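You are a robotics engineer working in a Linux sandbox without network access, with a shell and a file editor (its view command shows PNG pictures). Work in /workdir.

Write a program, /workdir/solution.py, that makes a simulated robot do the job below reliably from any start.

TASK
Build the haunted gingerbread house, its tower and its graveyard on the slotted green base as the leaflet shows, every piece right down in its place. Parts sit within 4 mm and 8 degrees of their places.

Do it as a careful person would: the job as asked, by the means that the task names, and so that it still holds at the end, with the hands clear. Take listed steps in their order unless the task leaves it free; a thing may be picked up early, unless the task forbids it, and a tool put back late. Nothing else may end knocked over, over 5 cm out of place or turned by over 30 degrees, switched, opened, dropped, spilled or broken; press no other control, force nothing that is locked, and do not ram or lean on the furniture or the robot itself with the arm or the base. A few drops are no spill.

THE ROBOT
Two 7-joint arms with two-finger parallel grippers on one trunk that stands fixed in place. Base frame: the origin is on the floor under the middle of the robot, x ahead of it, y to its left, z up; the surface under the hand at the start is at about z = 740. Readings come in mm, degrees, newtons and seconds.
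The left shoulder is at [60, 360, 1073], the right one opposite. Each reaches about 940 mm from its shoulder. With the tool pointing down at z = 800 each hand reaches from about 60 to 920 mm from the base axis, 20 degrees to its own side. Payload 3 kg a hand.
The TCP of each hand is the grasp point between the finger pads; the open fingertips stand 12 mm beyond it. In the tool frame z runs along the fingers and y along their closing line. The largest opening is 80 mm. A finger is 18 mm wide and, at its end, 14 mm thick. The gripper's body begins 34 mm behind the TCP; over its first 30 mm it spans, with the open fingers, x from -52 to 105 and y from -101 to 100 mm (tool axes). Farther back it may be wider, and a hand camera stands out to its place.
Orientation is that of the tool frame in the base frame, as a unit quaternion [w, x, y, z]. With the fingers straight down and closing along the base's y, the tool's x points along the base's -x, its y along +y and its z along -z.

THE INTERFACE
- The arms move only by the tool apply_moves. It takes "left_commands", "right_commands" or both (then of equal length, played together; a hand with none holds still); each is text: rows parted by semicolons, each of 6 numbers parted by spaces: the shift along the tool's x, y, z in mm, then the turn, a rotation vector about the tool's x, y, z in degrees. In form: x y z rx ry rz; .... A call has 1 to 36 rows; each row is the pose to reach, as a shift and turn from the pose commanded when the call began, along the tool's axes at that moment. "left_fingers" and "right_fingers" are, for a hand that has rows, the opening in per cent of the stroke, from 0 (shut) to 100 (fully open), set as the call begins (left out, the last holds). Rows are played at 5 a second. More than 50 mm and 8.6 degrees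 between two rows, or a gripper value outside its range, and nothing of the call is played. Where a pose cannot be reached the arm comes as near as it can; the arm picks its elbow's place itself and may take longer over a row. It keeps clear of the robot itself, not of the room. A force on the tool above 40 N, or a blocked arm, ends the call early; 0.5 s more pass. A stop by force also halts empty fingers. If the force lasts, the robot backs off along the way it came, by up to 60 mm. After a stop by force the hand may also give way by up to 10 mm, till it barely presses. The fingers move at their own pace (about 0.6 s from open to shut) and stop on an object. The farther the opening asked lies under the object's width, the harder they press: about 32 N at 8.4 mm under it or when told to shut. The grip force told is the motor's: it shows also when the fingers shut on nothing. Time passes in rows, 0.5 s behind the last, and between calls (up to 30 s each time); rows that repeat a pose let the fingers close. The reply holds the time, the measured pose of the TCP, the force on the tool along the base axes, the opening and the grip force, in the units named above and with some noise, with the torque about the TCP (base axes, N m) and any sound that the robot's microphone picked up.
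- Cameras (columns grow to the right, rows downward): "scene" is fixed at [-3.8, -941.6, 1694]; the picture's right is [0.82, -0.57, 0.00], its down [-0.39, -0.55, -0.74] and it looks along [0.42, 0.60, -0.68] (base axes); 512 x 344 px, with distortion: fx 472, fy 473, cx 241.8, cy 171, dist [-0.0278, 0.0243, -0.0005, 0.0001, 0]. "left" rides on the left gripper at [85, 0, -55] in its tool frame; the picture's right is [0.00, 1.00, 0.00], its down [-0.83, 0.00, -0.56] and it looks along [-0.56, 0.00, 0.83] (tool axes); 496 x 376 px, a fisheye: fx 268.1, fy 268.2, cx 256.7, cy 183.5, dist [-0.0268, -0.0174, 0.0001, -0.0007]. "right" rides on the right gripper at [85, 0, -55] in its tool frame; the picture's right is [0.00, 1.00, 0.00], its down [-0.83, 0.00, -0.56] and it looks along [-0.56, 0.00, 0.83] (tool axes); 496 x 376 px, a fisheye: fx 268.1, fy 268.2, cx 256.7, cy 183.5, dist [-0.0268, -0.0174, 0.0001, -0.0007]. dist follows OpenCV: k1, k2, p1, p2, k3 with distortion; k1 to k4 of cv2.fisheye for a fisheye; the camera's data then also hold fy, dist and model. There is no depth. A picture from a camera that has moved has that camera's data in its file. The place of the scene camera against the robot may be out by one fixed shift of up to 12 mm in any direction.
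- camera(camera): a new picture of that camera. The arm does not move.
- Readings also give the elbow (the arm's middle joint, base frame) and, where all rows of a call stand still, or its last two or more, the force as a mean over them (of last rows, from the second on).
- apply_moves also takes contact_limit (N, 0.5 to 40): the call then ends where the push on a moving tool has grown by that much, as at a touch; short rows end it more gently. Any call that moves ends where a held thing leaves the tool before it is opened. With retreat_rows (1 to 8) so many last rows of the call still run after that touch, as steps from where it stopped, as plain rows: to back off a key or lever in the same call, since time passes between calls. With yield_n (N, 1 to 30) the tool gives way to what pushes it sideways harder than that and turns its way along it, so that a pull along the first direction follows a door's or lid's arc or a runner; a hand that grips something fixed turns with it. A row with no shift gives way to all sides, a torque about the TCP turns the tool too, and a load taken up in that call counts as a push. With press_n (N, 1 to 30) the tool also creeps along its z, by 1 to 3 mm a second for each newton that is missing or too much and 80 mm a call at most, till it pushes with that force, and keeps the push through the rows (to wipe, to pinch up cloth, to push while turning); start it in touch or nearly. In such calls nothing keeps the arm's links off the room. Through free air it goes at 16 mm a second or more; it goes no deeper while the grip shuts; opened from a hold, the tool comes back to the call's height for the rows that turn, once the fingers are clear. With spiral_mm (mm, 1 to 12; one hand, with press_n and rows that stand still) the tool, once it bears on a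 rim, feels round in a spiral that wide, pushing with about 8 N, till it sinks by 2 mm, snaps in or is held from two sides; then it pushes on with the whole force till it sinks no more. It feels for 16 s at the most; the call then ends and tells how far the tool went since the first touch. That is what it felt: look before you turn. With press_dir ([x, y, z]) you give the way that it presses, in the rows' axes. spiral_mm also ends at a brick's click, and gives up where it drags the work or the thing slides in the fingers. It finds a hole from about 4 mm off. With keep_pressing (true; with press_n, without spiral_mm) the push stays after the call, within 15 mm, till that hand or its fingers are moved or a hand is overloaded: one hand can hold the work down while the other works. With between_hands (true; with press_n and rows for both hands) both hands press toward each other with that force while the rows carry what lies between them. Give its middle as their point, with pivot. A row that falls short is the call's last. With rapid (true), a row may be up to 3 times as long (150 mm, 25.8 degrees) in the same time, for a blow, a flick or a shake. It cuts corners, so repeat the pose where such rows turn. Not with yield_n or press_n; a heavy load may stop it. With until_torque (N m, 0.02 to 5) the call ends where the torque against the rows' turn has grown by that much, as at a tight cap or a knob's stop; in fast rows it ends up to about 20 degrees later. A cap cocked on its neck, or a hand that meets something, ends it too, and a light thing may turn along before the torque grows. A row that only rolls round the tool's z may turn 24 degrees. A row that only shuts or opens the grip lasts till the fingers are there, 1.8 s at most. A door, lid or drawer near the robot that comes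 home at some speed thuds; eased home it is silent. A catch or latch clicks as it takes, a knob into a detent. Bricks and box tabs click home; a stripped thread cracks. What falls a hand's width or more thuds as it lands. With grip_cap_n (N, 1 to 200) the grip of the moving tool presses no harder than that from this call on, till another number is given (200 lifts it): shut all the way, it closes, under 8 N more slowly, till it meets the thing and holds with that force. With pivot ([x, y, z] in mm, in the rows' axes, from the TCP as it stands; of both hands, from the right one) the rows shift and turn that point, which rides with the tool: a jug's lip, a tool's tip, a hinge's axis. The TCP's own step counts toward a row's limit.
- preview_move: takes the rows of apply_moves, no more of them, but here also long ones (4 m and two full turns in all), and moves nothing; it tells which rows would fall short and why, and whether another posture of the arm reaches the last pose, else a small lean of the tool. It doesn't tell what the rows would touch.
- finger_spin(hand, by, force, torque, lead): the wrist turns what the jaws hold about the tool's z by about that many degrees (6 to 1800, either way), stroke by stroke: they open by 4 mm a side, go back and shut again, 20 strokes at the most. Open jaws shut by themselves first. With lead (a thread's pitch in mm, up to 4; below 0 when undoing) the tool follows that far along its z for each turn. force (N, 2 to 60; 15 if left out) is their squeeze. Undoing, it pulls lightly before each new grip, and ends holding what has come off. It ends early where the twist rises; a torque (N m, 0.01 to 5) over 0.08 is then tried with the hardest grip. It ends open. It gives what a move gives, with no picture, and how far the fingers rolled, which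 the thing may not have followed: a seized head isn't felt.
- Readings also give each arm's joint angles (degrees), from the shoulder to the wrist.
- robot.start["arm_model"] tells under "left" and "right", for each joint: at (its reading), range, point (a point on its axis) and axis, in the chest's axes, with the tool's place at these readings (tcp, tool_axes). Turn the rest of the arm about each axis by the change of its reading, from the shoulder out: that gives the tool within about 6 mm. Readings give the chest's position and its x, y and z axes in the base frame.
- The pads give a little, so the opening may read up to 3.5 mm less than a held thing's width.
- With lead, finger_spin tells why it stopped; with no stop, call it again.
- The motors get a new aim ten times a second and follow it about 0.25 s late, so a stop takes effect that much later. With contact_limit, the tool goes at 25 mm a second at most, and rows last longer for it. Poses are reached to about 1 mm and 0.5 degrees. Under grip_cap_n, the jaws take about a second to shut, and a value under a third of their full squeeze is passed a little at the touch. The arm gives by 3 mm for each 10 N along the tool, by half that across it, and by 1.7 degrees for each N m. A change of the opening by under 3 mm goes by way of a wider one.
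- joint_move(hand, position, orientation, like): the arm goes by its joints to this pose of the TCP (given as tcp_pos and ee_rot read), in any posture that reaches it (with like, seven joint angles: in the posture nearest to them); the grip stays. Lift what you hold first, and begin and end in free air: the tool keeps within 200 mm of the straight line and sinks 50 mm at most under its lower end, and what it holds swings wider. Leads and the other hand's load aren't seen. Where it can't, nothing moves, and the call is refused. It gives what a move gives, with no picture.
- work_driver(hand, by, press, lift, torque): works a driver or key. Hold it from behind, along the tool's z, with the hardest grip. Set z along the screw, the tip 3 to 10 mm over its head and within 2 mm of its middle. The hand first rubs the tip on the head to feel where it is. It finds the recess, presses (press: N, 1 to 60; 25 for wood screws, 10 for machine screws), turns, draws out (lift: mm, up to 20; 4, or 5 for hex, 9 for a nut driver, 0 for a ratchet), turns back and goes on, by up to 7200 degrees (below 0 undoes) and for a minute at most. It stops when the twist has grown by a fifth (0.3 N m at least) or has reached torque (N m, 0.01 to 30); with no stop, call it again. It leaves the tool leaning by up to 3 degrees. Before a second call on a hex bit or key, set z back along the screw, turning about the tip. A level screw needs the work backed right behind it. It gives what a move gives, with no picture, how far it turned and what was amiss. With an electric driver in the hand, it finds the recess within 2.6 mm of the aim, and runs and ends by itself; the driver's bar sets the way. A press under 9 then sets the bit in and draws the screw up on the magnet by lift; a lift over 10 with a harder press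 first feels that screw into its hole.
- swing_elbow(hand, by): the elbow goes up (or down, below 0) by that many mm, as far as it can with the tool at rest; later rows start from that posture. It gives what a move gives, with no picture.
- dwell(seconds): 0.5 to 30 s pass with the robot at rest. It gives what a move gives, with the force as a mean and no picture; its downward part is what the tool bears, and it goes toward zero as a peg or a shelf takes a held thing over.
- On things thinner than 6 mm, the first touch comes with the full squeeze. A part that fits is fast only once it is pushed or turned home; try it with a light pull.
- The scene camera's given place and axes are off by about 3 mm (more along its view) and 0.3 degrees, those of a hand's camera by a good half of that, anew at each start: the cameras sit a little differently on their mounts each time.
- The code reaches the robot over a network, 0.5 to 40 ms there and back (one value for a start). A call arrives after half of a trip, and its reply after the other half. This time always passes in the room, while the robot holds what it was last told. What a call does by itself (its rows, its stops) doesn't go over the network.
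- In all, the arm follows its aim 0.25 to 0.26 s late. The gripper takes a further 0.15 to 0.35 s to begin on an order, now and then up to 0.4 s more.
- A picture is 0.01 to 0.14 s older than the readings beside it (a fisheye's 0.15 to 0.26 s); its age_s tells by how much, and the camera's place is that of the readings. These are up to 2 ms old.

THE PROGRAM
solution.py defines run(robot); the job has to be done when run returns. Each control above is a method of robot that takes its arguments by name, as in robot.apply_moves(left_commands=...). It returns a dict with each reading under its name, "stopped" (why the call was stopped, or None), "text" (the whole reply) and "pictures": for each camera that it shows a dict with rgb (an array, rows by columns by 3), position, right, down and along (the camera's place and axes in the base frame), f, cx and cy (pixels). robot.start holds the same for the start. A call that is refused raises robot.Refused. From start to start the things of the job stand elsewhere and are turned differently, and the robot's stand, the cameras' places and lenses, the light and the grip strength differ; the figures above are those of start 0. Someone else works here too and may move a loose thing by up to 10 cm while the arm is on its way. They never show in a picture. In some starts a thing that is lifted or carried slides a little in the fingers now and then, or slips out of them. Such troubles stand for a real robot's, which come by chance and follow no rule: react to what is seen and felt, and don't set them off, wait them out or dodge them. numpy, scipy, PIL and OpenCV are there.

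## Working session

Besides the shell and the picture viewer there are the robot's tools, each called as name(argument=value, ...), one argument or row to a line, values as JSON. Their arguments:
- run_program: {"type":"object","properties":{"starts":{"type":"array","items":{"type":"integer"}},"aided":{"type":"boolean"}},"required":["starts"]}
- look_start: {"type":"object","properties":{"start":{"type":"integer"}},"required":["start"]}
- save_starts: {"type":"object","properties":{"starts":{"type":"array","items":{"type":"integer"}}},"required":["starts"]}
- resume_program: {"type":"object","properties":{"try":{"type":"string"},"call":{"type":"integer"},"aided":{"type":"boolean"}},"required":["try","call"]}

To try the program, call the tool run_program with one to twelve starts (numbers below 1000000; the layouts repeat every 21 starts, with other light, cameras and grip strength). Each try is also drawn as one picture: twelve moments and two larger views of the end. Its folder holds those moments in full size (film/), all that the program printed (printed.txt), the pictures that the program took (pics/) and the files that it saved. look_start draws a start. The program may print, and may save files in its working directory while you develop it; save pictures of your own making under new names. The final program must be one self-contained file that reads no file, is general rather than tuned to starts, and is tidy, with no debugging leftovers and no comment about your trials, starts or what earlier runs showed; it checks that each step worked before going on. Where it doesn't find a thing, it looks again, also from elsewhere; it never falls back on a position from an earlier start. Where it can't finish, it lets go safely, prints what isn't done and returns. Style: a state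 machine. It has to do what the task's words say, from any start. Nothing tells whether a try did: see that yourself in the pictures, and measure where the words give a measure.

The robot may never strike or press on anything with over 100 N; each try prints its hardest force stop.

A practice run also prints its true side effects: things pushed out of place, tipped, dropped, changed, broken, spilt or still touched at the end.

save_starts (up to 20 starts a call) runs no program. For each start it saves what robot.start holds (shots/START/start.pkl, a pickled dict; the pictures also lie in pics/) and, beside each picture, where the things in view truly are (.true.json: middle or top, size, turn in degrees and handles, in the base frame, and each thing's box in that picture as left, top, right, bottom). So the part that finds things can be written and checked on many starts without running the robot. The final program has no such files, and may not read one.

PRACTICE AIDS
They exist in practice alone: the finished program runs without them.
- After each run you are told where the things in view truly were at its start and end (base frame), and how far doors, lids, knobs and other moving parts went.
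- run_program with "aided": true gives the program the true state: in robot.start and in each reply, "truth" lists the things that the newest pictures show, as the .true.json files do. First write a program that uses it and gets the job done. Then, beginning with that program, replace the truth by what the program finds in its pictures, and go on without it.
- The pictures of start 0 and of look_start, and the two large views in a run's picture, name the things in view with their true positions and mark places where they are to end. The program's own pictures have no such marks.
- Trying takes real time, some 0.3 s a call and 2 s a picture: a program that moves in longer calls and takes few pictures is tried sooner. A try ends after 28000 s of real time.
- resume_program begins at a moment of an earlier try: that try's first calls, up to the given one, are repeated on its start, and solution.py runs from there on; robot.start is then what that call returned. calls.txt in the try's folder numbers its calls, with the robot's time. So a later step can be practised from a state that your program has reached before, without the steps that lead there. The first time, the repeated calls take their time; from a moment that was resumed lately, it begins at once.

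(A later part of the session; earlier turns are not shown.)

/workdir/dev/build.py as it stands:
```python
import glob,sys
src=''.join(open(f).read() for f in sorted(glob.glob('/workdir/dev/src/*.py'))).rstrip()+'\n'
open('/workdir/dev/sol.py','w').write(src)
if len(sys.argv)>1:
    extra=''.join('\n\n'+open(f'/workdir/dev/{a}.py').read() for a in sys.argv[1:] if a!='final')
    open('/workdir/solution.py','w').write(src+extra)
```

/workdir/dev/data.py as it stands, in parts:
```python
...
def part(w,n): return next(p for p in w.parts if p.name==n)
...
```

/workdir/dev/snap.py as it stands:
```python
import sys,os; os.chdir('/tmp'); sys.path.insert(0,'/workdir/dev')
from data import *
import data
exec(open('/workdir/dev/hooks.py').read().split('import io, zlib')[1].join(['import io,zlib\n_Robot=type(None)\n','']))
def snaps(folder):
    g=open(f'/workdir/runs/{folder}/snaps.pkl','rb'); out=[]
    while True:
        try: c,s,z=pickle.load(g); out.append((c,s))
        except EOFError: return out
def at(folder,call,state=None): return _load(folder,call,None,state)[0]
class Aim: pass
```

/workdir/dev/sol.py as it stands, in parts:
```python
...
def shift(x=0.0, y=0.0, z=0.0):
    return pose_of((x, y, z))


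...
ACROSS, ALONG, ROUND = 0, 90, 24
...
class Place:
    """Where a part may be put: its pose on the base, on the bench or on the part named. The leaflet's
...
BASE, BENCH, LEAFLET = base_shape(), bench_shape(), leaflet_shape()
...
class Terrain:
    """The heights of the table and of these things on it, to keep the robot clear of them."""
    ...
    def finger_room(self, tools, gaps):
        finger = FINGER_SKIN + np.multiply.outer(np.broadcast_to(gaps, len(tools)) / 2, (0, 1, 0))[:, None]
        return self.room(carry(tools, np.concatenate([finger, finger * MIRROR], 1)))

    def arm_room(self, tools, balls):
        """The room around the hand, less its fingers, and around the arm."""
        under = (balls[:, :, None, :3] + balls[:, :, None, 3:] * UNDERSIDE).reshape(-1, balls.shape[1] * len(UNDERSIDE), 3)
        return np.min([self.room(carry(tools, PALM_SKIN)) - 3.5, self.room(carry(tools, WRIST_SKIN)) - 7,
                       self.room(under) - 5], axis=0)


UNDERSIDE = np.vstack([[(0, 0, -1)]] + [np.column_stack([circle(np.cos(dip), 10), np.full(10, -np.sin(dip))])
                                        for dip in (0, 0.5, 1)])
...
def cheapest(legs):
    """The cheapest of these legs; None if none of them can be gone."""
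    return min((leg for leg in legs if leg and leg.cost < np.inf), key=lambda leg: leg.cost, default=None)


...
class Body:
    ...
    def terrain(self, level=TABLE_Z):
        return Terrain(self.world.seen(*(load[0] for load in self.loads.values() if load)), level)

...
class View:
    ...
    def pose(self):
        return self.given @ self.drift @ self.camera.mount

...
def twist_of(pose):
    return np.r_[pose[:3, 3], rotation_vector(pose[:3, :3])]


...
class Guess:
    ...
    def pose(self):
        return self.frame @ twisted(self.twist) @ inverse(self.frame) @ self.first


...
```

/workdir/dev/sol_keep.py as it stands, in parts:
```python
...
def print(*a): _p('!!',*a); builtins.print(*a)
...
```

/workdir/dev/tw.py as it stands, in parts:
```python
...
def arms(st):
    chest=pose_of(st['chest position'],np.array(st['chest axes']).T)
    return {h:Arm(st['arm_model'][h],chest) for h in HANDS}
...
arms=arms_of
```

```bash
cd /workdir; grep -n "ghost\|stop:" runs/032_start234/dbg.txt | awk '/plan ghost/{f=1} f' | cut -c1-200 | head -60
```

```text
297:[1130s c606 p116 cpu8.9] plan ghost right cost 9.5 w29 lean 9 -> air ghost step 0
298:    confirm ghost p117 True [-0.2, -0.2, -1.8, 0.2, 1.1, 0.5] e0.70 n262 w0.76 faced 1.4
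299:      stop: stopped in row 6 (right hand): the force on the tool changed by as muc F [0.0, 0.0, -0.1]  []
300:!! pick: the fingers met something at the ghost
302:    search ghost p119 True ([644.7, -495.1, 754.7], 98, False) e0.54 n208 w0.82 faced 0.3
303:    search ghost p120 True ([644.6, -494.5, 754.6], 98, False) e0.52 n382 w0.87 faced 0.3
304:    confirm ghost p121 True [0.1, -0.3, -0.5, -0.8, -0.7, -34.3] e0.53 n379 w0.90 faced 0.7
305:    confirm ghost p122 True [0.1, -0.0, 0.0, -0.2, -0.2, -1.5] e0.55 n571 w1.01 faced 1.4
307:[1213s c638 p122 cpu6.2] plan ghost right cost 10.3 w29 lean 22 -> air ghost step 0
308:    confirm ghost p123 True [-0.1, -0.2, -1.0, -0.3, -0.5, 0.1] e0.76 n260 w0.89 faced 1.4
309:      stop: stopped in row 6 (right hand): the force on the tool changed by as muc F [-0.9, -0.3, 0.0]  []
310:!! pick: the fingers met something at the ghost
312:    search ghost p125 True ([644.9, -494.7, 754.6], 98, False) e0.50 n209 w0.79 faced 0.4
313:    search ghost p126 True ([644.8, -493.9, 754.7], 98, False) e0.51 n397 w0.87 faced 0.3
314:    confirm ghost p127 True [-0.1, -0.2, -0.2, -0.1, -0.1, -33.0] e0.52 n368 w0.88 faced 0.6
315:    confirm ghost p128 True [0.1, 0.0, 0.1, -0.5, -0.7, -1.4] e0.55 n573 w1.00 faced 1.3
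317:[1281s c666 p128 cpu6.3] plan ghost right cost 11.8 w29 lean 22 -> air ghost step 0
318:    confirm ghost p129 True [0.2, -0.3, -1.0, 0.1, 0.2, -0.0] e0.77 n261 w0.90 faced 1.3
319:      stop: stopped in row 6 (right hand): the force on the tool changed by as muc F [0.0, -0.1, -0.4]  []
320:!! pick: the fingers met something at the ghost
322:    search ghost p131 True ([644.7, -494.7, 754.6], 98, False) e0.50 n209 w0.79 faced 0.3
323:    search ghost p132 True ([644.8, -493.9, 754.6], 98, False) e0.50 n381 w0.85 faced 0.3
324:    confirm ghost p133 True [0.1, -0.3, -0.4, -0.3, -0.3, -32.9] e0.54 n369 w0.91 faced 0.6
325:    confirm ghost p134 True [-0.0, 0.1, 0.2, -0.4, -0.5, -1.4] e0.55 n574 w0.99 faced 1.3
327:[1352s c694 p134 cpu6.0] plan ghost right cost 12.8 w28 lean 22 -> air ghost step 0
328:    confirm ghost p135 True [-0.1, -0.1, -0.7, 0.2, 0.4, -0.1] e0.76 n257 w0.88 faced 1.3
329:      stop: stopped in row 5 (right hand): the force on the tool changed by as muc F [-0.8, 0.2, -0.6]  []
333:    measure_load ghost p137 True [-0.0, -1.0, 0.8, -1.8, -0.1, 0.1] e0.63 n319  faced 1.3
338:    measure_load ghost p139 True [1.0, -0.6, 2.9, -0.7, -0.0, 0.1] e0.77 n220  faced 1.3
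340:      stop: stopped in row 9 (left hand): the force on the tool changed by as much F [0.0, -0.5, 1.9]  []
344:    measure_seat ghost p141 True [-0.6, 0.2, -0.6, -1.0, -0.3, 0.0] e0.70 n236 w0.92 faced 1.3
345:    confirm ghost p142 True [1.1, 0.2, 0.0, 0.4, 0.3, -4.5] e0.68 n155 w0.77 faced 1.8
364:      stop: stopped in row 9 (left hand): the force on the tool changed by as much F [0.1, 1.2, 0.5]  []
377:      stop: stopped in row 9 (right hand): the force on the tool changed by as muc F [0.3, 0.8, 0.6]  []
390:      stop: stopped in row 9 (right hand): the force on the tool changed by as muc F [0.0, -0.1, 1.4]  []
403:      stop: stopped in row 9 (right hand): the force on the tool changed by as muc F [-0.1, 0.0, 0.8]  []
416:      stop: stopped in row 9 (right hand): the force on the tool changed by as muc F [-0.1, 0.0, -0.3]  []
429:      stop: stopped in row 9 (left hand): the force on the tool changed by as much F [-0.7, -0.1, 0.3]  []
448:      stop: stopped in row 7 (left hand): the force on the tool changed by as much F [-0.7, 0.3, 0.5]  []
449:      stop: None F [-2.4, 3.2, 4.4] press []
450:      stop: None F [-2.6, 1.7, 3.7] press []
467:final [('side wall', [728.0, -25.0, 792.0]), ('side wall', [729.0, -108.0, 792.0]), ('window gable', [764.0, -66.0, 816.0]), ('door gable', [693.0, -67.0, 816.0]), ('roof', [729.0, -66.0, 858.0]),
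```

```bash
cd /workdir/dev; python build.py; awk 'length>120{print FILENAME":"FNR": "length}' src/*.py | wc -l; python -c "import pyflakes" ; python -c "import black"; python -c "import pycodestyle"
```

```text
68Traceback (most recent call last):
  File "<string>", line 1, in <module>
    import pyflakes
ModuleNotFoundError: No module named 'pyflakes'
Traceback (most recent call last):
  File "<string>", line 1, in <module>
    import black
ModuleNotFoundError: No module named 'black'
Traceback (most recent call last):
  File "<string>", line 1, in <module>
    import pycodestyle
ModuleNotFoundError: No module named 'pycodestyle'
```

```bash
cd /workdir/dev; export OMP_NUM_THREADS=1; cat > q2.py <<'E'
from snap import *
np.set_printoptions(precision=2,suppress=True)
f='032_start234'
S=[s for s in snaps(f) if 606<=s[0]<=720]
print(S)
for c,s in S:
    if s not in ('PICK','FIND','LIFT'): continue
    b=at(f,c,s)
    l=b.leg; w=b.world
    tool=l.part.pose@l.grasp
    print(c,s,tool[:3,3],tool[:3,2],tool[:3,1],'open',l.opening,'room',Terrain([w.bench,w.base]).finger_room(tool[None],l.opening),'drift',twist_of(b.body.drifts['right']), (b.body.tool('right')[:3,3]-b.body.reading['right_tcp_pos']), b.body.reading['right_tcp_pos'])
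E
python q2.py; python rp.py 032_start234 117,123,129,135
```

```text
[(606, 'PLAN'), (606, 'PICK'), (617, 'FIND'), (638, 'PLAN'), (638, 'PICK'), (646, 'FIND'), (666, 'PLAN'), (666, 'PICK'), (674, 'FIND'), (694, 'PLAN'), (694, 'PICK'), (706, 'LIFT'), (707, 'CARRY'), (714, 'HAND_OVER')]
606 PICK [ 643.95 -498.57  757.87] [-0.1  -0.12 -0.99] [-0.96  0.28  0.06] open 46.8 room [2.] drift [ 2.92 -0.57 -2.84 -0.   -0.16 -0.06] [ 0.56 -1.14 -1.04] [627.9, -19.1, 815.2]
617 FIND [ 644.38 -496.77  757.82] [-0.09 -0.13 -0.99] [-0.96  0.27  0.05] open 46.8 room [2.] drift [-0.4  -0.85 -2.03 -0.05 -0.02  0.07] [-0.05  0.61 -1.42] [647.7, -494.3, 798.8]
638 PICK [ 644.52 -496.56  757.85] [-0.13 -0.35 -0.93] [-0.96  0.28  0.03] open 46.8 room [2.05] drift [-0.25 -2.43 -1.98 -0.04 -0.11  0.11] [-0.81 -0.63 -0.29] [694.1, -545.7, 807.4]
646 FIND [ 644.77 -495.57  757.81] [-0.13 -0.35 -0.93] [-0.96  0.29  0.03] open 46.8 room [2.] drift [-0.33  0.42  0.34  0.03 -0.02  0.07] [-0.05  0.77  0.32] [648.3, -483.0, 794.3]
666 PICK [ 644.43 -496.25  757.81] [-0.13 -0.35 -0.93] [-0.96  0.28  0.03] open 46.8 room [1.98] drift [-0.13 -2.   -1.86 -0.04 -0.1   0.09] [-0.7  -0.33 -0.25] [693.7, -545.7, 807.9]
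674 FIND [ 645.09 -495.34  757.76] [-0.13 -0.36 -0.93] [-0.96  0.28  0.03] open 46.8 room [1.93] drift [ 0.94  1.39  0.35  0.04 -0.03  0.01] [0.6  0.97 0.37] [647.9, -483.1, 794.6]
694 PICK [ 641.83 -504.74  756.57] [-0.13 -0.35 -0.93] [-0.96  0.29  0.03] open 45.6 room [0.77] drift [-0.16 -2.21 -2.24 -0.05 -0.11  0.1 ] [-0.75 -0.34 -0.47] [693.5, -545.9, 807.6]
706 LIFT [ 642.1  -504.07  756.53] [-0.13 -0.35 -0.93] [-0.96  0.28  0.03] open 45.6 room [0.73] drift [ 0.01  0.48  0.26  0.03 -0.03  0.05] [0.1  0.7  0.32] [641.9, -505.1, 756.9]
```

View /workdir/dev/a.png

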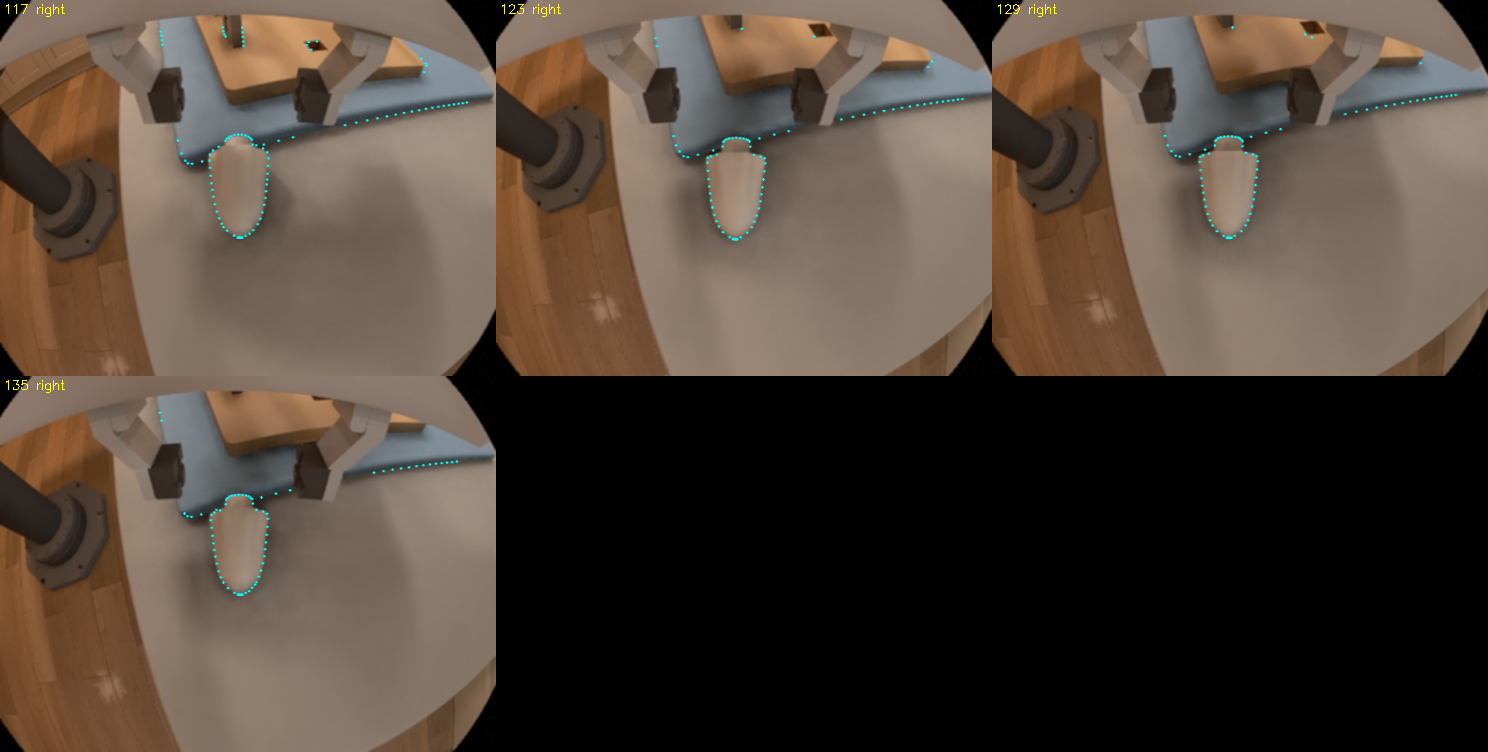

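```bash
cd /workdir/dev; cp -r src src_033pre; cat ed.py; awk 'length>120{print FILENAME":"FNR": "$0}' src/*.py | cut -c5-
```

```text
def sub(f,a,b,n=1):
    f='/workdir/dev/src/'+f; s=open(f).read(); assert s.count(a)>=1,(f,a); assert n==0 or s.count(a)==n,(f,a,s.count(a)); open(f,'w').write(s.replace(a,b))
def cut(f,a,b,new):
    "replace from the start of a up to the start of b (None: end of file)"
    f='/workdir/dev/src/'+f; s=open(f).read(); i=s.index(a); j=len(s) if b is None else s.index(b,i+1); open(f,'w').write(s[:i]+new+s[j:])
20_kit.py:112:     holds = face_holds((0, 68, 0), (0, 75, 0.2), (0, 58, 0.2)) + middle_holds(ALONG, (81, 0.7), (55, 0.5), (47, 0.5), (18, 0.6), (-2, 1))
20_kit.py:141:     return Kind("spire", Shape(solids), middle_holds(ACROSS, (7, 0), (11, 0.1), (1, 0.8)), "round", ROUND, ROUND, (0, 31, 116))
20_kit.py:147:     return Kind("chimney", Shape(solids), middle_holds(ACROSS, (17, 0), (22, 0.1), (0, 0.8)), "square", 4, 4, (0, 84, 180))
20_kit.py:214: RACK_HOLES = [("wide drum", 195, 0), ("slim drum", 265, 0), ("spire", 335, 0), ("pumpkin", 195, -60), ("ghost", 265, -60),
20_kit.py:235: # The part of the table that is searched and the drop before it, in the bench's frame, and what the leaflet covers, in its own.
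30_arm.py:13: FINGER = [((-9, 9), (0, 13.4), (-4.5, 12.4)), ((-10, 10), (8, 19.5), (-13, -4.5)), ((-10.5, 10.5), (10, 26), (-34, -13))]
30_arm.py:21: FOREARM_BALLS = np.array([(0, 0, 62), (0, 78, 64), (70, 75, 52), (100, 0, 52), (140, 62, 52), (200, 22, 68), (280, 0, 72)], float)
30_arm.py:102:         axes @ (middles + outward * width / 2).T, axes @ carry(tools, middles + outward * widths[:, None, None] / 2).swapaxes(1, 2),
30_arm.py:104:     return (np.abs(here[..., None] - there[:, :, None]) - own_reach[..., None] - their_reach[:, :, None]).max(1).min((1, 2))
30_arm.py:133:             step[:, :3, :3] += np.sin(change)[:, None, None] * cross + (1 - np.cos(change))[:, None, None] * (cross @ cross)
30_arm.py:165:             joints[:, 6] = self.roll_sign * np.degrees(np.arctan2(off[:, 1, 0] - off[:, 0, 1], off[:, 0, 0] + off[:, 1, 1]))
30_arm.py:207:     return (np.linalg.norm(sets[..., None, :3] - balls[:, :3], axis=-1) - sets[..., None, 3] - balls[:, 3]).min((-1, -2))
40_world.py:120:         return over & (self.leaflet.pose is None or LEAFLET_SHADE.outside(carry(inverse(self.leaflet.pose), points)) > 0)
40_world.py:170:             heights = cv2.dilate(heights, cv2.getStructuringElement(cv2.MORPH_CROSS if margin % 2 else cv2.MORPH_RECT, (3, 3)))
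40_world.py:201:         under = (balls[:, :, None, :3] + balls[:, :, None, 3:] * UNDERSIDE).reshape(-1, balls.shape[1] * len(UNDERSIDE), 3)
40_world.py:246:     return np.array([taking_costs(kind, *grasp) + cost / 2 for *grasp, cost in zip(grasps.tools[0], grasps.widths, grasps.costs)])
40_world.py:253:     cost = np.where(lean < 86, np.tile(grasps.costs, sides) / 2 + (lean / 55) ** 2 + (np.maximum(0, lean - 62) / 10) ** 2, np.inf)
40_world.py:263:     room[live] = np.minimum(terrain.arm_room(tools[live], balls), terrain.arm_room(tools[live] @ shift(z=-APPROACH), balls))
45_plan.py:5:     it up or, once it is held, for letting it go; and the seating into which the fingers tip it as they close, if they do.
45_plan.py:36:     return (20 if kind.faces == 1 else 3) * (part.faced > FACED) * (np.arange(kind.sides) % (kind.sides // kind.faces) > 0)
45_plan.py:95:         """Given what each grasp (by hand, side and number) costs from then on, the same if the other hand first takes over."""
45_plan.py:96:         return np.array([[(passing_costs(self.part.kind) + np.roll(taken, -side, 0)).min((1, 2)) for side in range(len(taken))]
45_plan.py:101:         return self.pick_leg(self.passed(costs) + [here.pick_cost for here in self.start], Place(0, self.part.name, None, "air"))
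45_plan.py:113:         """Places on level, free patches beside the base and its path where the part can be laid, in each way and heading."""
45_plan.py:128:                     yield Place(0, part.name, inverse(world.bench.pose) @ world.laid_down(part.shape, pose), "bench", False)
45_plan.py:161:         return (cheapest(self.leg(*end) for end in ends) or cheapest([self.part.stopovers < 6 and self.by_other_hand(ends)])
45_plan.py:216:             end = stances(self.terrain, self.arms[last.hand], self.held, shift(z=rise) @ self.world.goal(place), place.socket)
45_plan.py:219:         costs = end.put_cost[:, 0] + later + np.linalg.norm((end.joints[:, 0] - self.joints) * JOINT_WEIGHTS, axis=1) / 150
45_plan.py:221:         return replace(last, cost=np.inf if place in self.barred else costs[twist], place=place, later=later, twist=twist,
45_plan.py:230:         costs = (MEETINGS[:, 2, 3] - MEETINGS[:, 1, 3]) / 60 + 3 * (world.floor(carry(poses, shape.middle[None])[:, 0]) == BASE_Z)
45_plan.py:250:                 leg = replace(last, cost=costs[side, number] + self.HANDOVER + self.part.stopovers, twist=0, grasp=self.grasp,
45_plan.py:253:                 return replace(leg, next=replace(leg, hand=taker, grasp=grasp, width=width, joints=postures[taker, STAND_OFF],
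50_body.py:40:         return self.drifts[hand] @ pose_of(self.reading[f"{hand}_tcp_pos"], Rotation.from_quat([x, y, z, w]).as_matrix())
50_body.py:106:                  ball_gap(balls[:, -len(HAND_BALLS):], arm.trunk) - 10, *(terrain.finger_room(tools, gap) for gap in gaps)]
50_body.py:121:             postures, strain = arm.solve(np.array([shift(*way) @ tool for way in DETOURS]), np.tile(joints, (len(DETOURS), 1)))
50_body.py:174:         """Takes the arm along a route, and sets its fingers where they first have room. Returns why it was stopped, if it was."""
50_body.py:184:                 stopped = self.swing(hand, leg[stretch]) if free[first] else self.creep(hand, leg[stretch], rooms[stretch])
50_body.py:217:         return np.linalg.norm(self.tool(hand)[:3, 3] - self.arms[hand].forward(self.arms[hand].home[None])[0][0, :3, 3]) < 30
60_view.py:109:         levels = np.concatenate([features[..., 2][mask] - PALETTE[colour][0][2] for mask, colour in zip(near, (BLUE, GREEN))])
60_view.py:124:         ridge = cv2.dilate(cv2.morphologyEx(np.log(self.rgb[..., 2] + 8), cv2.MORPH_TOPHAT, np.ones((9, 9))), np.ones((3, 3)))
60_view.py:140:         return cv2.morphologyEx(np.clip(np.maximum(excess, -0.5 * excess) / 7 - 0.4, 0, 1), cv2.MORPH_CLOSE, np.ones((5, 5)))
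60_view.py:280:     clarity = contrast / (contrast + 0.06) * (0.3 + 0.7 * inside) * (1 - 0.6 * outside) * ((peak >= before) & (peak > after))
60_view.py:348:         sums += np.array([np.minimum(1, found.clarity / 0.45) * close, found.beyond, np.ones(len(close))]) @ found.length
70_search.py:6: MAP = np.stack(np.meshgrid(np.arange(250, 1200, MAP_STEP), np.arange(-800, 700, MAP_STEP), [0], indexing="ij"), -1)[:, :, 0]
70_search.py:45:                      for heading, tilt, roll in product(range(0, 360, 30), range(0, 181, 30), rolls) if tilt % 180 or not roll])
70_search.py:104:         explained = [other for other in self.others if other is not world.bench and not (other is world.base and thing.kind)]
70_search.py:113:         """How likely each pixel is to show this colour of the thing; a panel's windows, door and icing count as biscuit."""
70_search.py:128:             lines = view.pixels(np.stack([corners - ways, corners + ways], 1))[dot(unit(corners - view.eye), view.pose[:3, 2]) > 0.5]
70_search.py:149:             pixels, pictures = view.pixels(points), [field] + [np.abs(clues[colour] + 0.35 * field) for colour in colours]
70_search.py:151:         shares = [cv2.GaussianBlur((total / (sums[0] + 0.5)) ** 1.5, (0, 0), 0.4 * self.size / MAP_STEP) for total in sums[1:]]
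70_search.py:155:             share -= 0.8 * np.max([np.minimum(np.roll(share, way, (0, 1)), np.roll(share, -way, (0, 1))) for way in ways], axis=0)
70_search.py:199:         rounds = ((6, 1), (4, 0.5), (3, 0.25), (3, 0.12)) if nudges is SLIDING else ((16, 1), (10, 0.5), (8, 0.4), (6, 0.25), (6, 0.12))
70_search.py:203:             ranked, poses, steps = trials[np.arange(len(trials)), totals.argmax(1)][np.argsort(-totals.max(1))], [], nudges
70_search.py:211:         """Ways to lay poses down at any tilt: on the table, mat, racks and base, and also on the parts near the seed."""
70_search.py:232:             guess, reaches = Guess(self.thing, pose, pose, (0.8, 0.8, 0.3, 1, 0.5, 30 * turning / kind.shape.radius)), (3, 2, 1.5)
70_search.py:238:             guess, reaches = level_guess(self.thing, pose, 8, up, tilt, 20 * (turning if upright else 1)), (5, 3.5, 2.5, 2)
70_search.py:249:             found.pose, found.verdict.edges = shift(z=min(sunk, 2)) @ pose, found.verdict.edges - 0.05 * max(0, sunk - 2)
80_eyes.py:64:         costs += (angle_between(tools[:, :3, 2], -UP) / 60) ** 2 + np.linalg.norm(lenses[:, :3, 3] - at.mean(0), axis=1) / 90
80_eyes.py:66:         costs += sum(5 * (lenses[:, :3, 2] @ sight).clip(-1 if body.loads[OTHER[hand]] else 0, 1) ** 2 for sight in taken)
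80_eyes.py:119:         """Fits new views to the base or the bench alone, searching for it if it has moved. Returns whether they show it."""
80_eyes.py:151:             stops = [shift(side * (x + aside), y - abs(aside), z) @ turn(z=90 + side * heading) for x, y, z, heading in SURVEY_STOPS]
80_eyes.py:168:         found = Search(views, self.world, part).near(part.kind.seatings(part.pose) if part.seated else [part.pose], part.seated)
80_eyes.py:174:         """Searches the views for the part, all over or near the seeds, and where it was. Returns whether it was found."""
90_builder.py:147:         met = body.slide(hand, tool @ shift(z=-28), 15) or body.slide(hand, shift(z=2 * low) @ tool, 5, contact_limit=TOUCH)
90_builder.py:181:             body.slide(hand, shift(*(world.base.pose @ over_slot - part.pose)[:2, 3]) @ body.tool(hand), 5, contact_limit=TOUCH)
90_builder.py:218:         leg = last.place.on != "air" and ways.leg(last.place, None, heading_costs(last.part) if last.place is due else last.later)
90_builder.py:268:         met = body.slide(taking.hand, tool @ shift(z=-APPROACH), 30) or body.slide(taking.hand, tool, 5, contact_limit=TOUCH)
90_builder.py:318:         body.play(hand, [body.tool(hand) @ shift(z=-back) for back in (4, 12, *np.linspace(24, away, 1 + int(away / 20)))])
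```

```bash
cd /workdir/dev; cp sol.py sol_before.py; cat > wrap.py <<'E'
import re
H={
'20_kit.py':{112:'+ middle_holds',141:'"round", ROUND',147:'"square", 4',214:'("pumpkin", 195'},
'30_arm.py':{13:'((-10.5',21:'(200, 22',102:'axes @ carry',104:'- their_reach',133:'+ (1 - np.cos',165:'off[:, 0, 0] +',207:'- sets[..., None, 3]'},
'40_world.py':{120:'or LEAFLET',170:'cv2.getStructuringElement',201:'* UNDERSIDE)',246:'for *grasp',253:'+ (np.maximum(0, lean',263:'terrain.arm_room(tools[live] @'},
'45_plan.py':{36:'* (np.arange',96:'for side in',101:'Place(0',128:'"bench", False',161:'or cheapest([self.part',216:'shift(z=rise)',219:'+ np.linalg',221:'place=place',230:'+ 3 * (world',250:'twist=0',253:'joints=postures[taker'},
'50_body.py':{40:'Rotation.from_quat',106:'*(terrain.finger',121:'np.tile(joints',184:'else self.creep',217:'- self.arms[hand].forward'},
'60_view.py':{109:'for mask',124:'np.ones((3, 3))',140:'cv2.MORPH_CLOSE',280:'* ((peak >= before)',348:'np.ones(len(close))'},
'70_search.py':{6:'[0], indexing',45:'if tilt % 180',104:'if other is not',151:'for total in',155:'for way in',199:'else ((16',232:'(0.8, 0.8',},
'80_eyes.py':{64:'+ np.linalg.norm(lenses',66:'for sight in',151:'for x, y, z, heading',168:'part.seated)'},
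'90_builder.py':{147:'or body.slide',181:'contact_limit',218:'heading_costs',268:'or body.slide',318:'for back in'},
}
for f,hints in H.items():
    L=open('src/'+f).read().split('\n')
    for n,h in hints.items():
        l=L[n-1]; assert len(l)>120,(f,n,l); i=l.rindex(h) if h=='part.seated)' else l.index(h)
        st=[]
        for k,ch in enumerate(l[:i]):
            if ch in '([': st.append(k)
            elif ch in ')]' and st: st.pop()
        ind=len(l)-len(l.lstrip())
        cont=L[n-2].rstrip().endswith((',','(')) or l.lstrip().startswith('for ')
        if st: new=l[:i].rstrip()+'\n'+' '*(st[-1]+1)+l[i:]
        elif cont: new=l[:i].rstrip()+'\n'+' '*ind+l[i:]
        else:
            m=re.match(r'\s*(return |[^=]*[+-]?= )',l); k=m.end()
            new=l[:k]+'('+l[k:i].rstrip()+'\n'+' '*(k+1)+l[i:]+')'
        L[n-1]=new
    open('src/'+f,'w').write('\n'.join(L))
E
python wrap.py; diff -r src_033pre src | grep '^>' | cut -c3-; awk 'length>120{print FILENAME":"FNR": "$0}' src/*.py | cut -c5-
```

```text
    holds = (face_holds((0, 68, 0), (0, 75, 0.2), (0, 58, 0.2))
             + middle_holds(ALONG, (81, 0.7), (55, 0.5), (47, 0.5), (18, 0.6), (-2, 1)))
    return Kind("spire", Shape(solids), middle_holds(ACROSS, (7, 0), (11, 0.1), (1, 0.8)),
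                "round", ROUND, ROUND, (0, 31, 116))
    return Kind("chimney", Shape(solids), middle_holds(ACROSS, (17, 0), (22, 0.1), (0, 0.8)),
                "square", 4, 4, (0, 84, 180))
RACK_HOLES = [("wide drum", 195, 0), ("slim drum", 265, 0), ("spire", 335, 0),
              ("pumpkin", 195, -60), ("ghost", 265, -60),
FINGER = [((-9, 9), (0, 13.4), (-4.5, 12.4)), ((-10, 10), (8, 19.5), (-13, -4.5)),
          ((-10.5, 10.5), (10, 26), (-34, -13))]
FOREARM_BALLS = np.array([(0, 0, 62), (0, 78, 64), (70, 75, 52), (100, 0, 52), (140, 62, 52),
                          (200, 22, 68), (280, 0, 72)], float)
        axes @ (middles + outward * width / 2).T,
        axes @ carry(tools, middles + outward * widths[:, None, None] / 2).swapaxes(1, 2),
    return (np.abs(here[..., None] - there[:, :, None]) - own_reach[..., None]
            - their_reach[:, :, None]).max(1).min((1, 2))
            step[:, :3, :3] += (np.sin(change)[:, None, None] * cross
                                + (1 - np.cos(change))[:, None, None] * (cross @ cross))
            joints[:, 6] = self.roll_sign * np.degrees(np.arctan2(off[:, 1, 0] - off[:, 0, 1],
                                                                  off[:, 0, 0] + off[:, 1, 1]))
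    return (np.linalg.norm(sets[..., None, :3] - balls[:, :3], axis=-1)
            - sets[..., None, 3] - balls[:, 3]).min((-1, -2))
        return over & (self.leaflet.pose is None
                       or LEAFLET_SHADE.outside(carry(inverse(self.leaflet.pose), points)) > 0)
            heights = cv2.dilate(heights,
                                 cv2.getStructuringElement(cv2.MORPH_CROSS if margin % 2 else cv2.MORPH_RECT, (3, 3)))
        under = (balls[:, :, None, :3] + balls[:, :, None, 3:]
                 * UNDERSIDE).reshape(-1, balls.shape[1] * len(UNDERSIDE), 3)
    return np.array([taking_costs(kind, *grasp) + cost / 2
                     for *grasp, cost in zip(grasps.tools[0], grasps.widths, grasps.costs)])
    cost = np.where(lean < 86, np.tile(grasps.costs, sides) / 2 + (lean / 55) ** 2
                    + (np.maximum(0, lean - 62) / 10) ** 2, np.inf)
    room[live] = np.minimum(terrain.arm_room(tools[live], balls),
                            terrain.arm_room(tools[live] @ shift(z=-APPROACH), balls))
    return ((20 if kind.faces == 1 else 3) * (part.faced > FACED)
            * (np.arange(kind.sides) % (kind.sides // kind.faces) > 0))
        return np.array([[(passing_costs(self.part.kind) + np.roll(taken, -side, 0)).min((1, 2))
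                          for side in range(len(taken))]
        return self.pick_leg(self.passed(costs) + [here.pick_cost for here in self.start],
                             Place(0, self.part.name, None, "air"))
                    yield Place(0, part.name, inverse(world.bench.pose) @ world.laid_down(part.shape, pose),
                                "bench", False)
        return (cheapest(self.leg(*end) for end in ends)
                or cheapest([self.part.stopovers < 6 and self.by_other_hand(ends)])
            end = stances(self.terrain, self.arms[last.hand], self.held,
                          shift(z=rise) @ self.world.goal(place), place.socket)
        costs = (end.put_cost[:, 0] + later
                 + np.linalg.norm((end.joints[:, 0] - self.joints) * JOINT_WEIGHTS, axis=1) / 150)
        return replace(last, cost=np.inf if place in self.barred else costs[twist],
                       place=place, later=later, twist=twist,
        costs = ((MEETINGS[:, 2, 3] - MEETINGS[:, 1, 3]) / 60
                 + 3 * (world.floor(carry(poses, shape.middle[None])[:, 0]) == BASE_Z))
                leg = replace(last, cost=costs[side, number] + self.HANDOVER + self.part.stopovers,
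                              twist=0, grasp=self.grasp,
                return replace(leg, next=replace(leg, hand=taker, grasp=grasp, width=width,
                                                 joints=postures[taker, STAND_OFF],
        return self.drifts[hand] @ pose_of(self.reading[f"{hand}_tcp_pos"],
                                           Rotation.from_quat([x, y, z, w]).as_matrix())
                 ball_gap(balls[:, -len(HAND_BALLS):], arm.trunk) - 10,
                 *(terrain.finger_room(tools, gap) for gap in gaps)]
            postures, strain = arm.solve(np.array([shift(*way) @ tool for way in DETOURS]),
                                         np.tile(joints, (len(DETOURS), 1)))
                stopped = (self.swing(hand, leg[stretch]) if free[first]
                           else self.creep(hand, leg[stretch], rooms[stretch]))
        return np.linalg.norm(self.tool(hand)[:3, 3]
                              - self.arms[hand].forward(self.arms[hand].home[None])[0][0, :3, 3]) < 30
        levels = np.concatenate([features[..., 2][mask] - PALETTE[colour][0][2]
                                 for mask, colour in zip(near, (BLUE, GREEN))])
        ridge = cv2.dilate(cv2.morphologyEx(np.log(self.rgb[..., 2] + 8), cv2.MORPH_TOPHAT, np.ones((9, 9))),
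                           np.ones((3, 3)))
        return cv2.morphologyEx(np.clip(np.maximum(excess, -0.5 * excess) / 7 - 0.4, 0, 1),
                                cv2.MORPH_CLOSE, np.ones((5, 5)))
    clarity = (contrast / (contrast + 0.06) * (0.3 + 0.7 * inside) * (1 - 0.6 * outside)
               * ((peak >= before) & (peak > after)))
        sums += np.array([np.minimum(1, found.clarity / 0.45) * close, found.beyond,
                          np.ones(len(close))]) @ found.length
MAP = np.stack(np.meshgrid(np.arange(250, 1200, MAP_STEP), np.arange(-800, 700, MAP_STEP),
                           [0], indexing="ij"), -1)[:, :, 0]
                     for heading, tilt, roll in product(range(0, 360, 30), range(0, 181, 30), rolls)
                     if tilt % 180 or not roll])
        explained = [other for other in self.others
                     if other is not world.bench and not (other is world.base and thing.kind)]
        shares = [cv2.GaussianBlur((total / (sums[0] + 0.5)) ** 1.5, (0, 0), 0.4 * self.size / MAP_STEP)
                  for total in sums[1:]]
            share -= 0.8 * np.max([np.minimum(np.roll(share, way, (0, 1)), np.roll(share, -way, (0, 1)))
                                   for way in ways], axis=0)
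        rounds = (((6, 1), (4, 0.5), (3, 0.25), (3, 0.12)) if nudges is SLIDING
                  else ((16, 1), (10, 0.5), (8, 0.4), (6, 0.25), (6, 0.12)))
            guess, reaches = Guess(self.thing, pose, pose,
                                   (0.8, 0.8, 0.3, 1, 0.5, 30 * turning / kind.shape.radius)), (3, 2, 1.5)
        costs += ((angle_between(tools[:, :3, 2], -UP) / 60) ** 2
                  + np.linalg.norm(lenses[:, :3, 3] - at.mean(0), axis=1) / 90)
        costs += sum(5 * (lenses[:, :3, 2] @ sight).clip(-1 if body.loads[OTHER[hand]] else 0, 1) ** 2
                     for sight in taken)
            stops = [shift(side * (x + aside), y - abs(aside), z) @ turn(z=90 + side * heading)
                     for x, y, z, heading in SURVEY_STOPS]
        found = Search(views, self.world, part).near(part.kind.seatings(part.pose) if part.seated else [part.pose],
                                                     part.seated)
        met = (body.slide(hand, tool @ shift(z=-28), 15)
               or body.slide(hand, shift(z=2 * low) @ tool, 5, contact_limit=TOUCH))
            body.slide(hand, shift(*(world.base.pose @ over_slot - part.pose)[:2, 3]) @ body.tool(hand), 5,
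                       contact_limit=TOUCH)
        leg = last.place.on != "air" and ways.leg(last.place, None,
                                                  heading_costs(last.part) if last.place is due else last.later)
        met = (body.slide(taking.hand, tool @ shift(z=-APPROACH), 30)
               or body.slide(taking.hand, tool, 5, contact_limit=TOUCH))
        body.play(hand, [body.tool(hand) @ shift(z=-back)
                         for back in (4, 12, *np.linspace(24, away, 1 + int(away / 20)))])
20_kit.py:239: # The part of the table that is searched and the drop before it, in the bench's frame, and what the leaflet covers, in its own.
45_plan.py:5:     it up or, once it is held, for letting it go; and the seating into which the fingers tip it as they close, if they do.
45_plan.py:96:         """Given what each grasp (by hand, side and number) costs from then on, the same if the other hand first takes over."""
45_plan.py:116:         """Places on level, free patches beside the base and its path where the part can be laid, in each way and heading."""
50_body.py:177:         """Takes the arm along a route, and sets its fingers where they first have room. Returns why it was stopped, if it was."""
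70_search.py:116:         """How likely each pixel is to show this colour of the thing; a panel's windows, door and icing count as biscuit."""
70_search.py:131:             lines = view.pixels(np.stack([corners - ways, corners + ways], 1))[dot(unit(corners - view.eye), view.pose[:3, 2]) > 0.5]
70_search.py:152:             pixels, pictures = view.pixels(points), [field] + [np.abs(clues[colour] + 0.35 * field) for colour in colours]
70_search.py:209:             ranked, poses, steps = trials[np.arange(len(trials)), totals.argmax(1)][np.argsort(-totals.max(1))], [], nudges
70_search.py:217:         """Ways to lay poses down at any tilt: on the table, mat, racks and base, and also on the parts near the seed."""
70_search.py:245:             guess, reaches = level_guess(self.thing, pose, 8, up, tilt, 20 * (turning if upright else 1)), (5, 3.5, 2.5, 2)
70_search.py:256:             found.pose, found.verdict.edges = shift(z=min(sunk, 2)) @ pose, found.verdict.edges - 0.05 * max(0, sunk - 2)
80_eyes.py:121:         """Fits new views to the base or the bench alone, searching for it if it has moved. Returns whether they show it."""
80_eyes.py:178:         """Searches the views for the part, all over or near the seeds, and where it was. Returns whether it was found."""
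```

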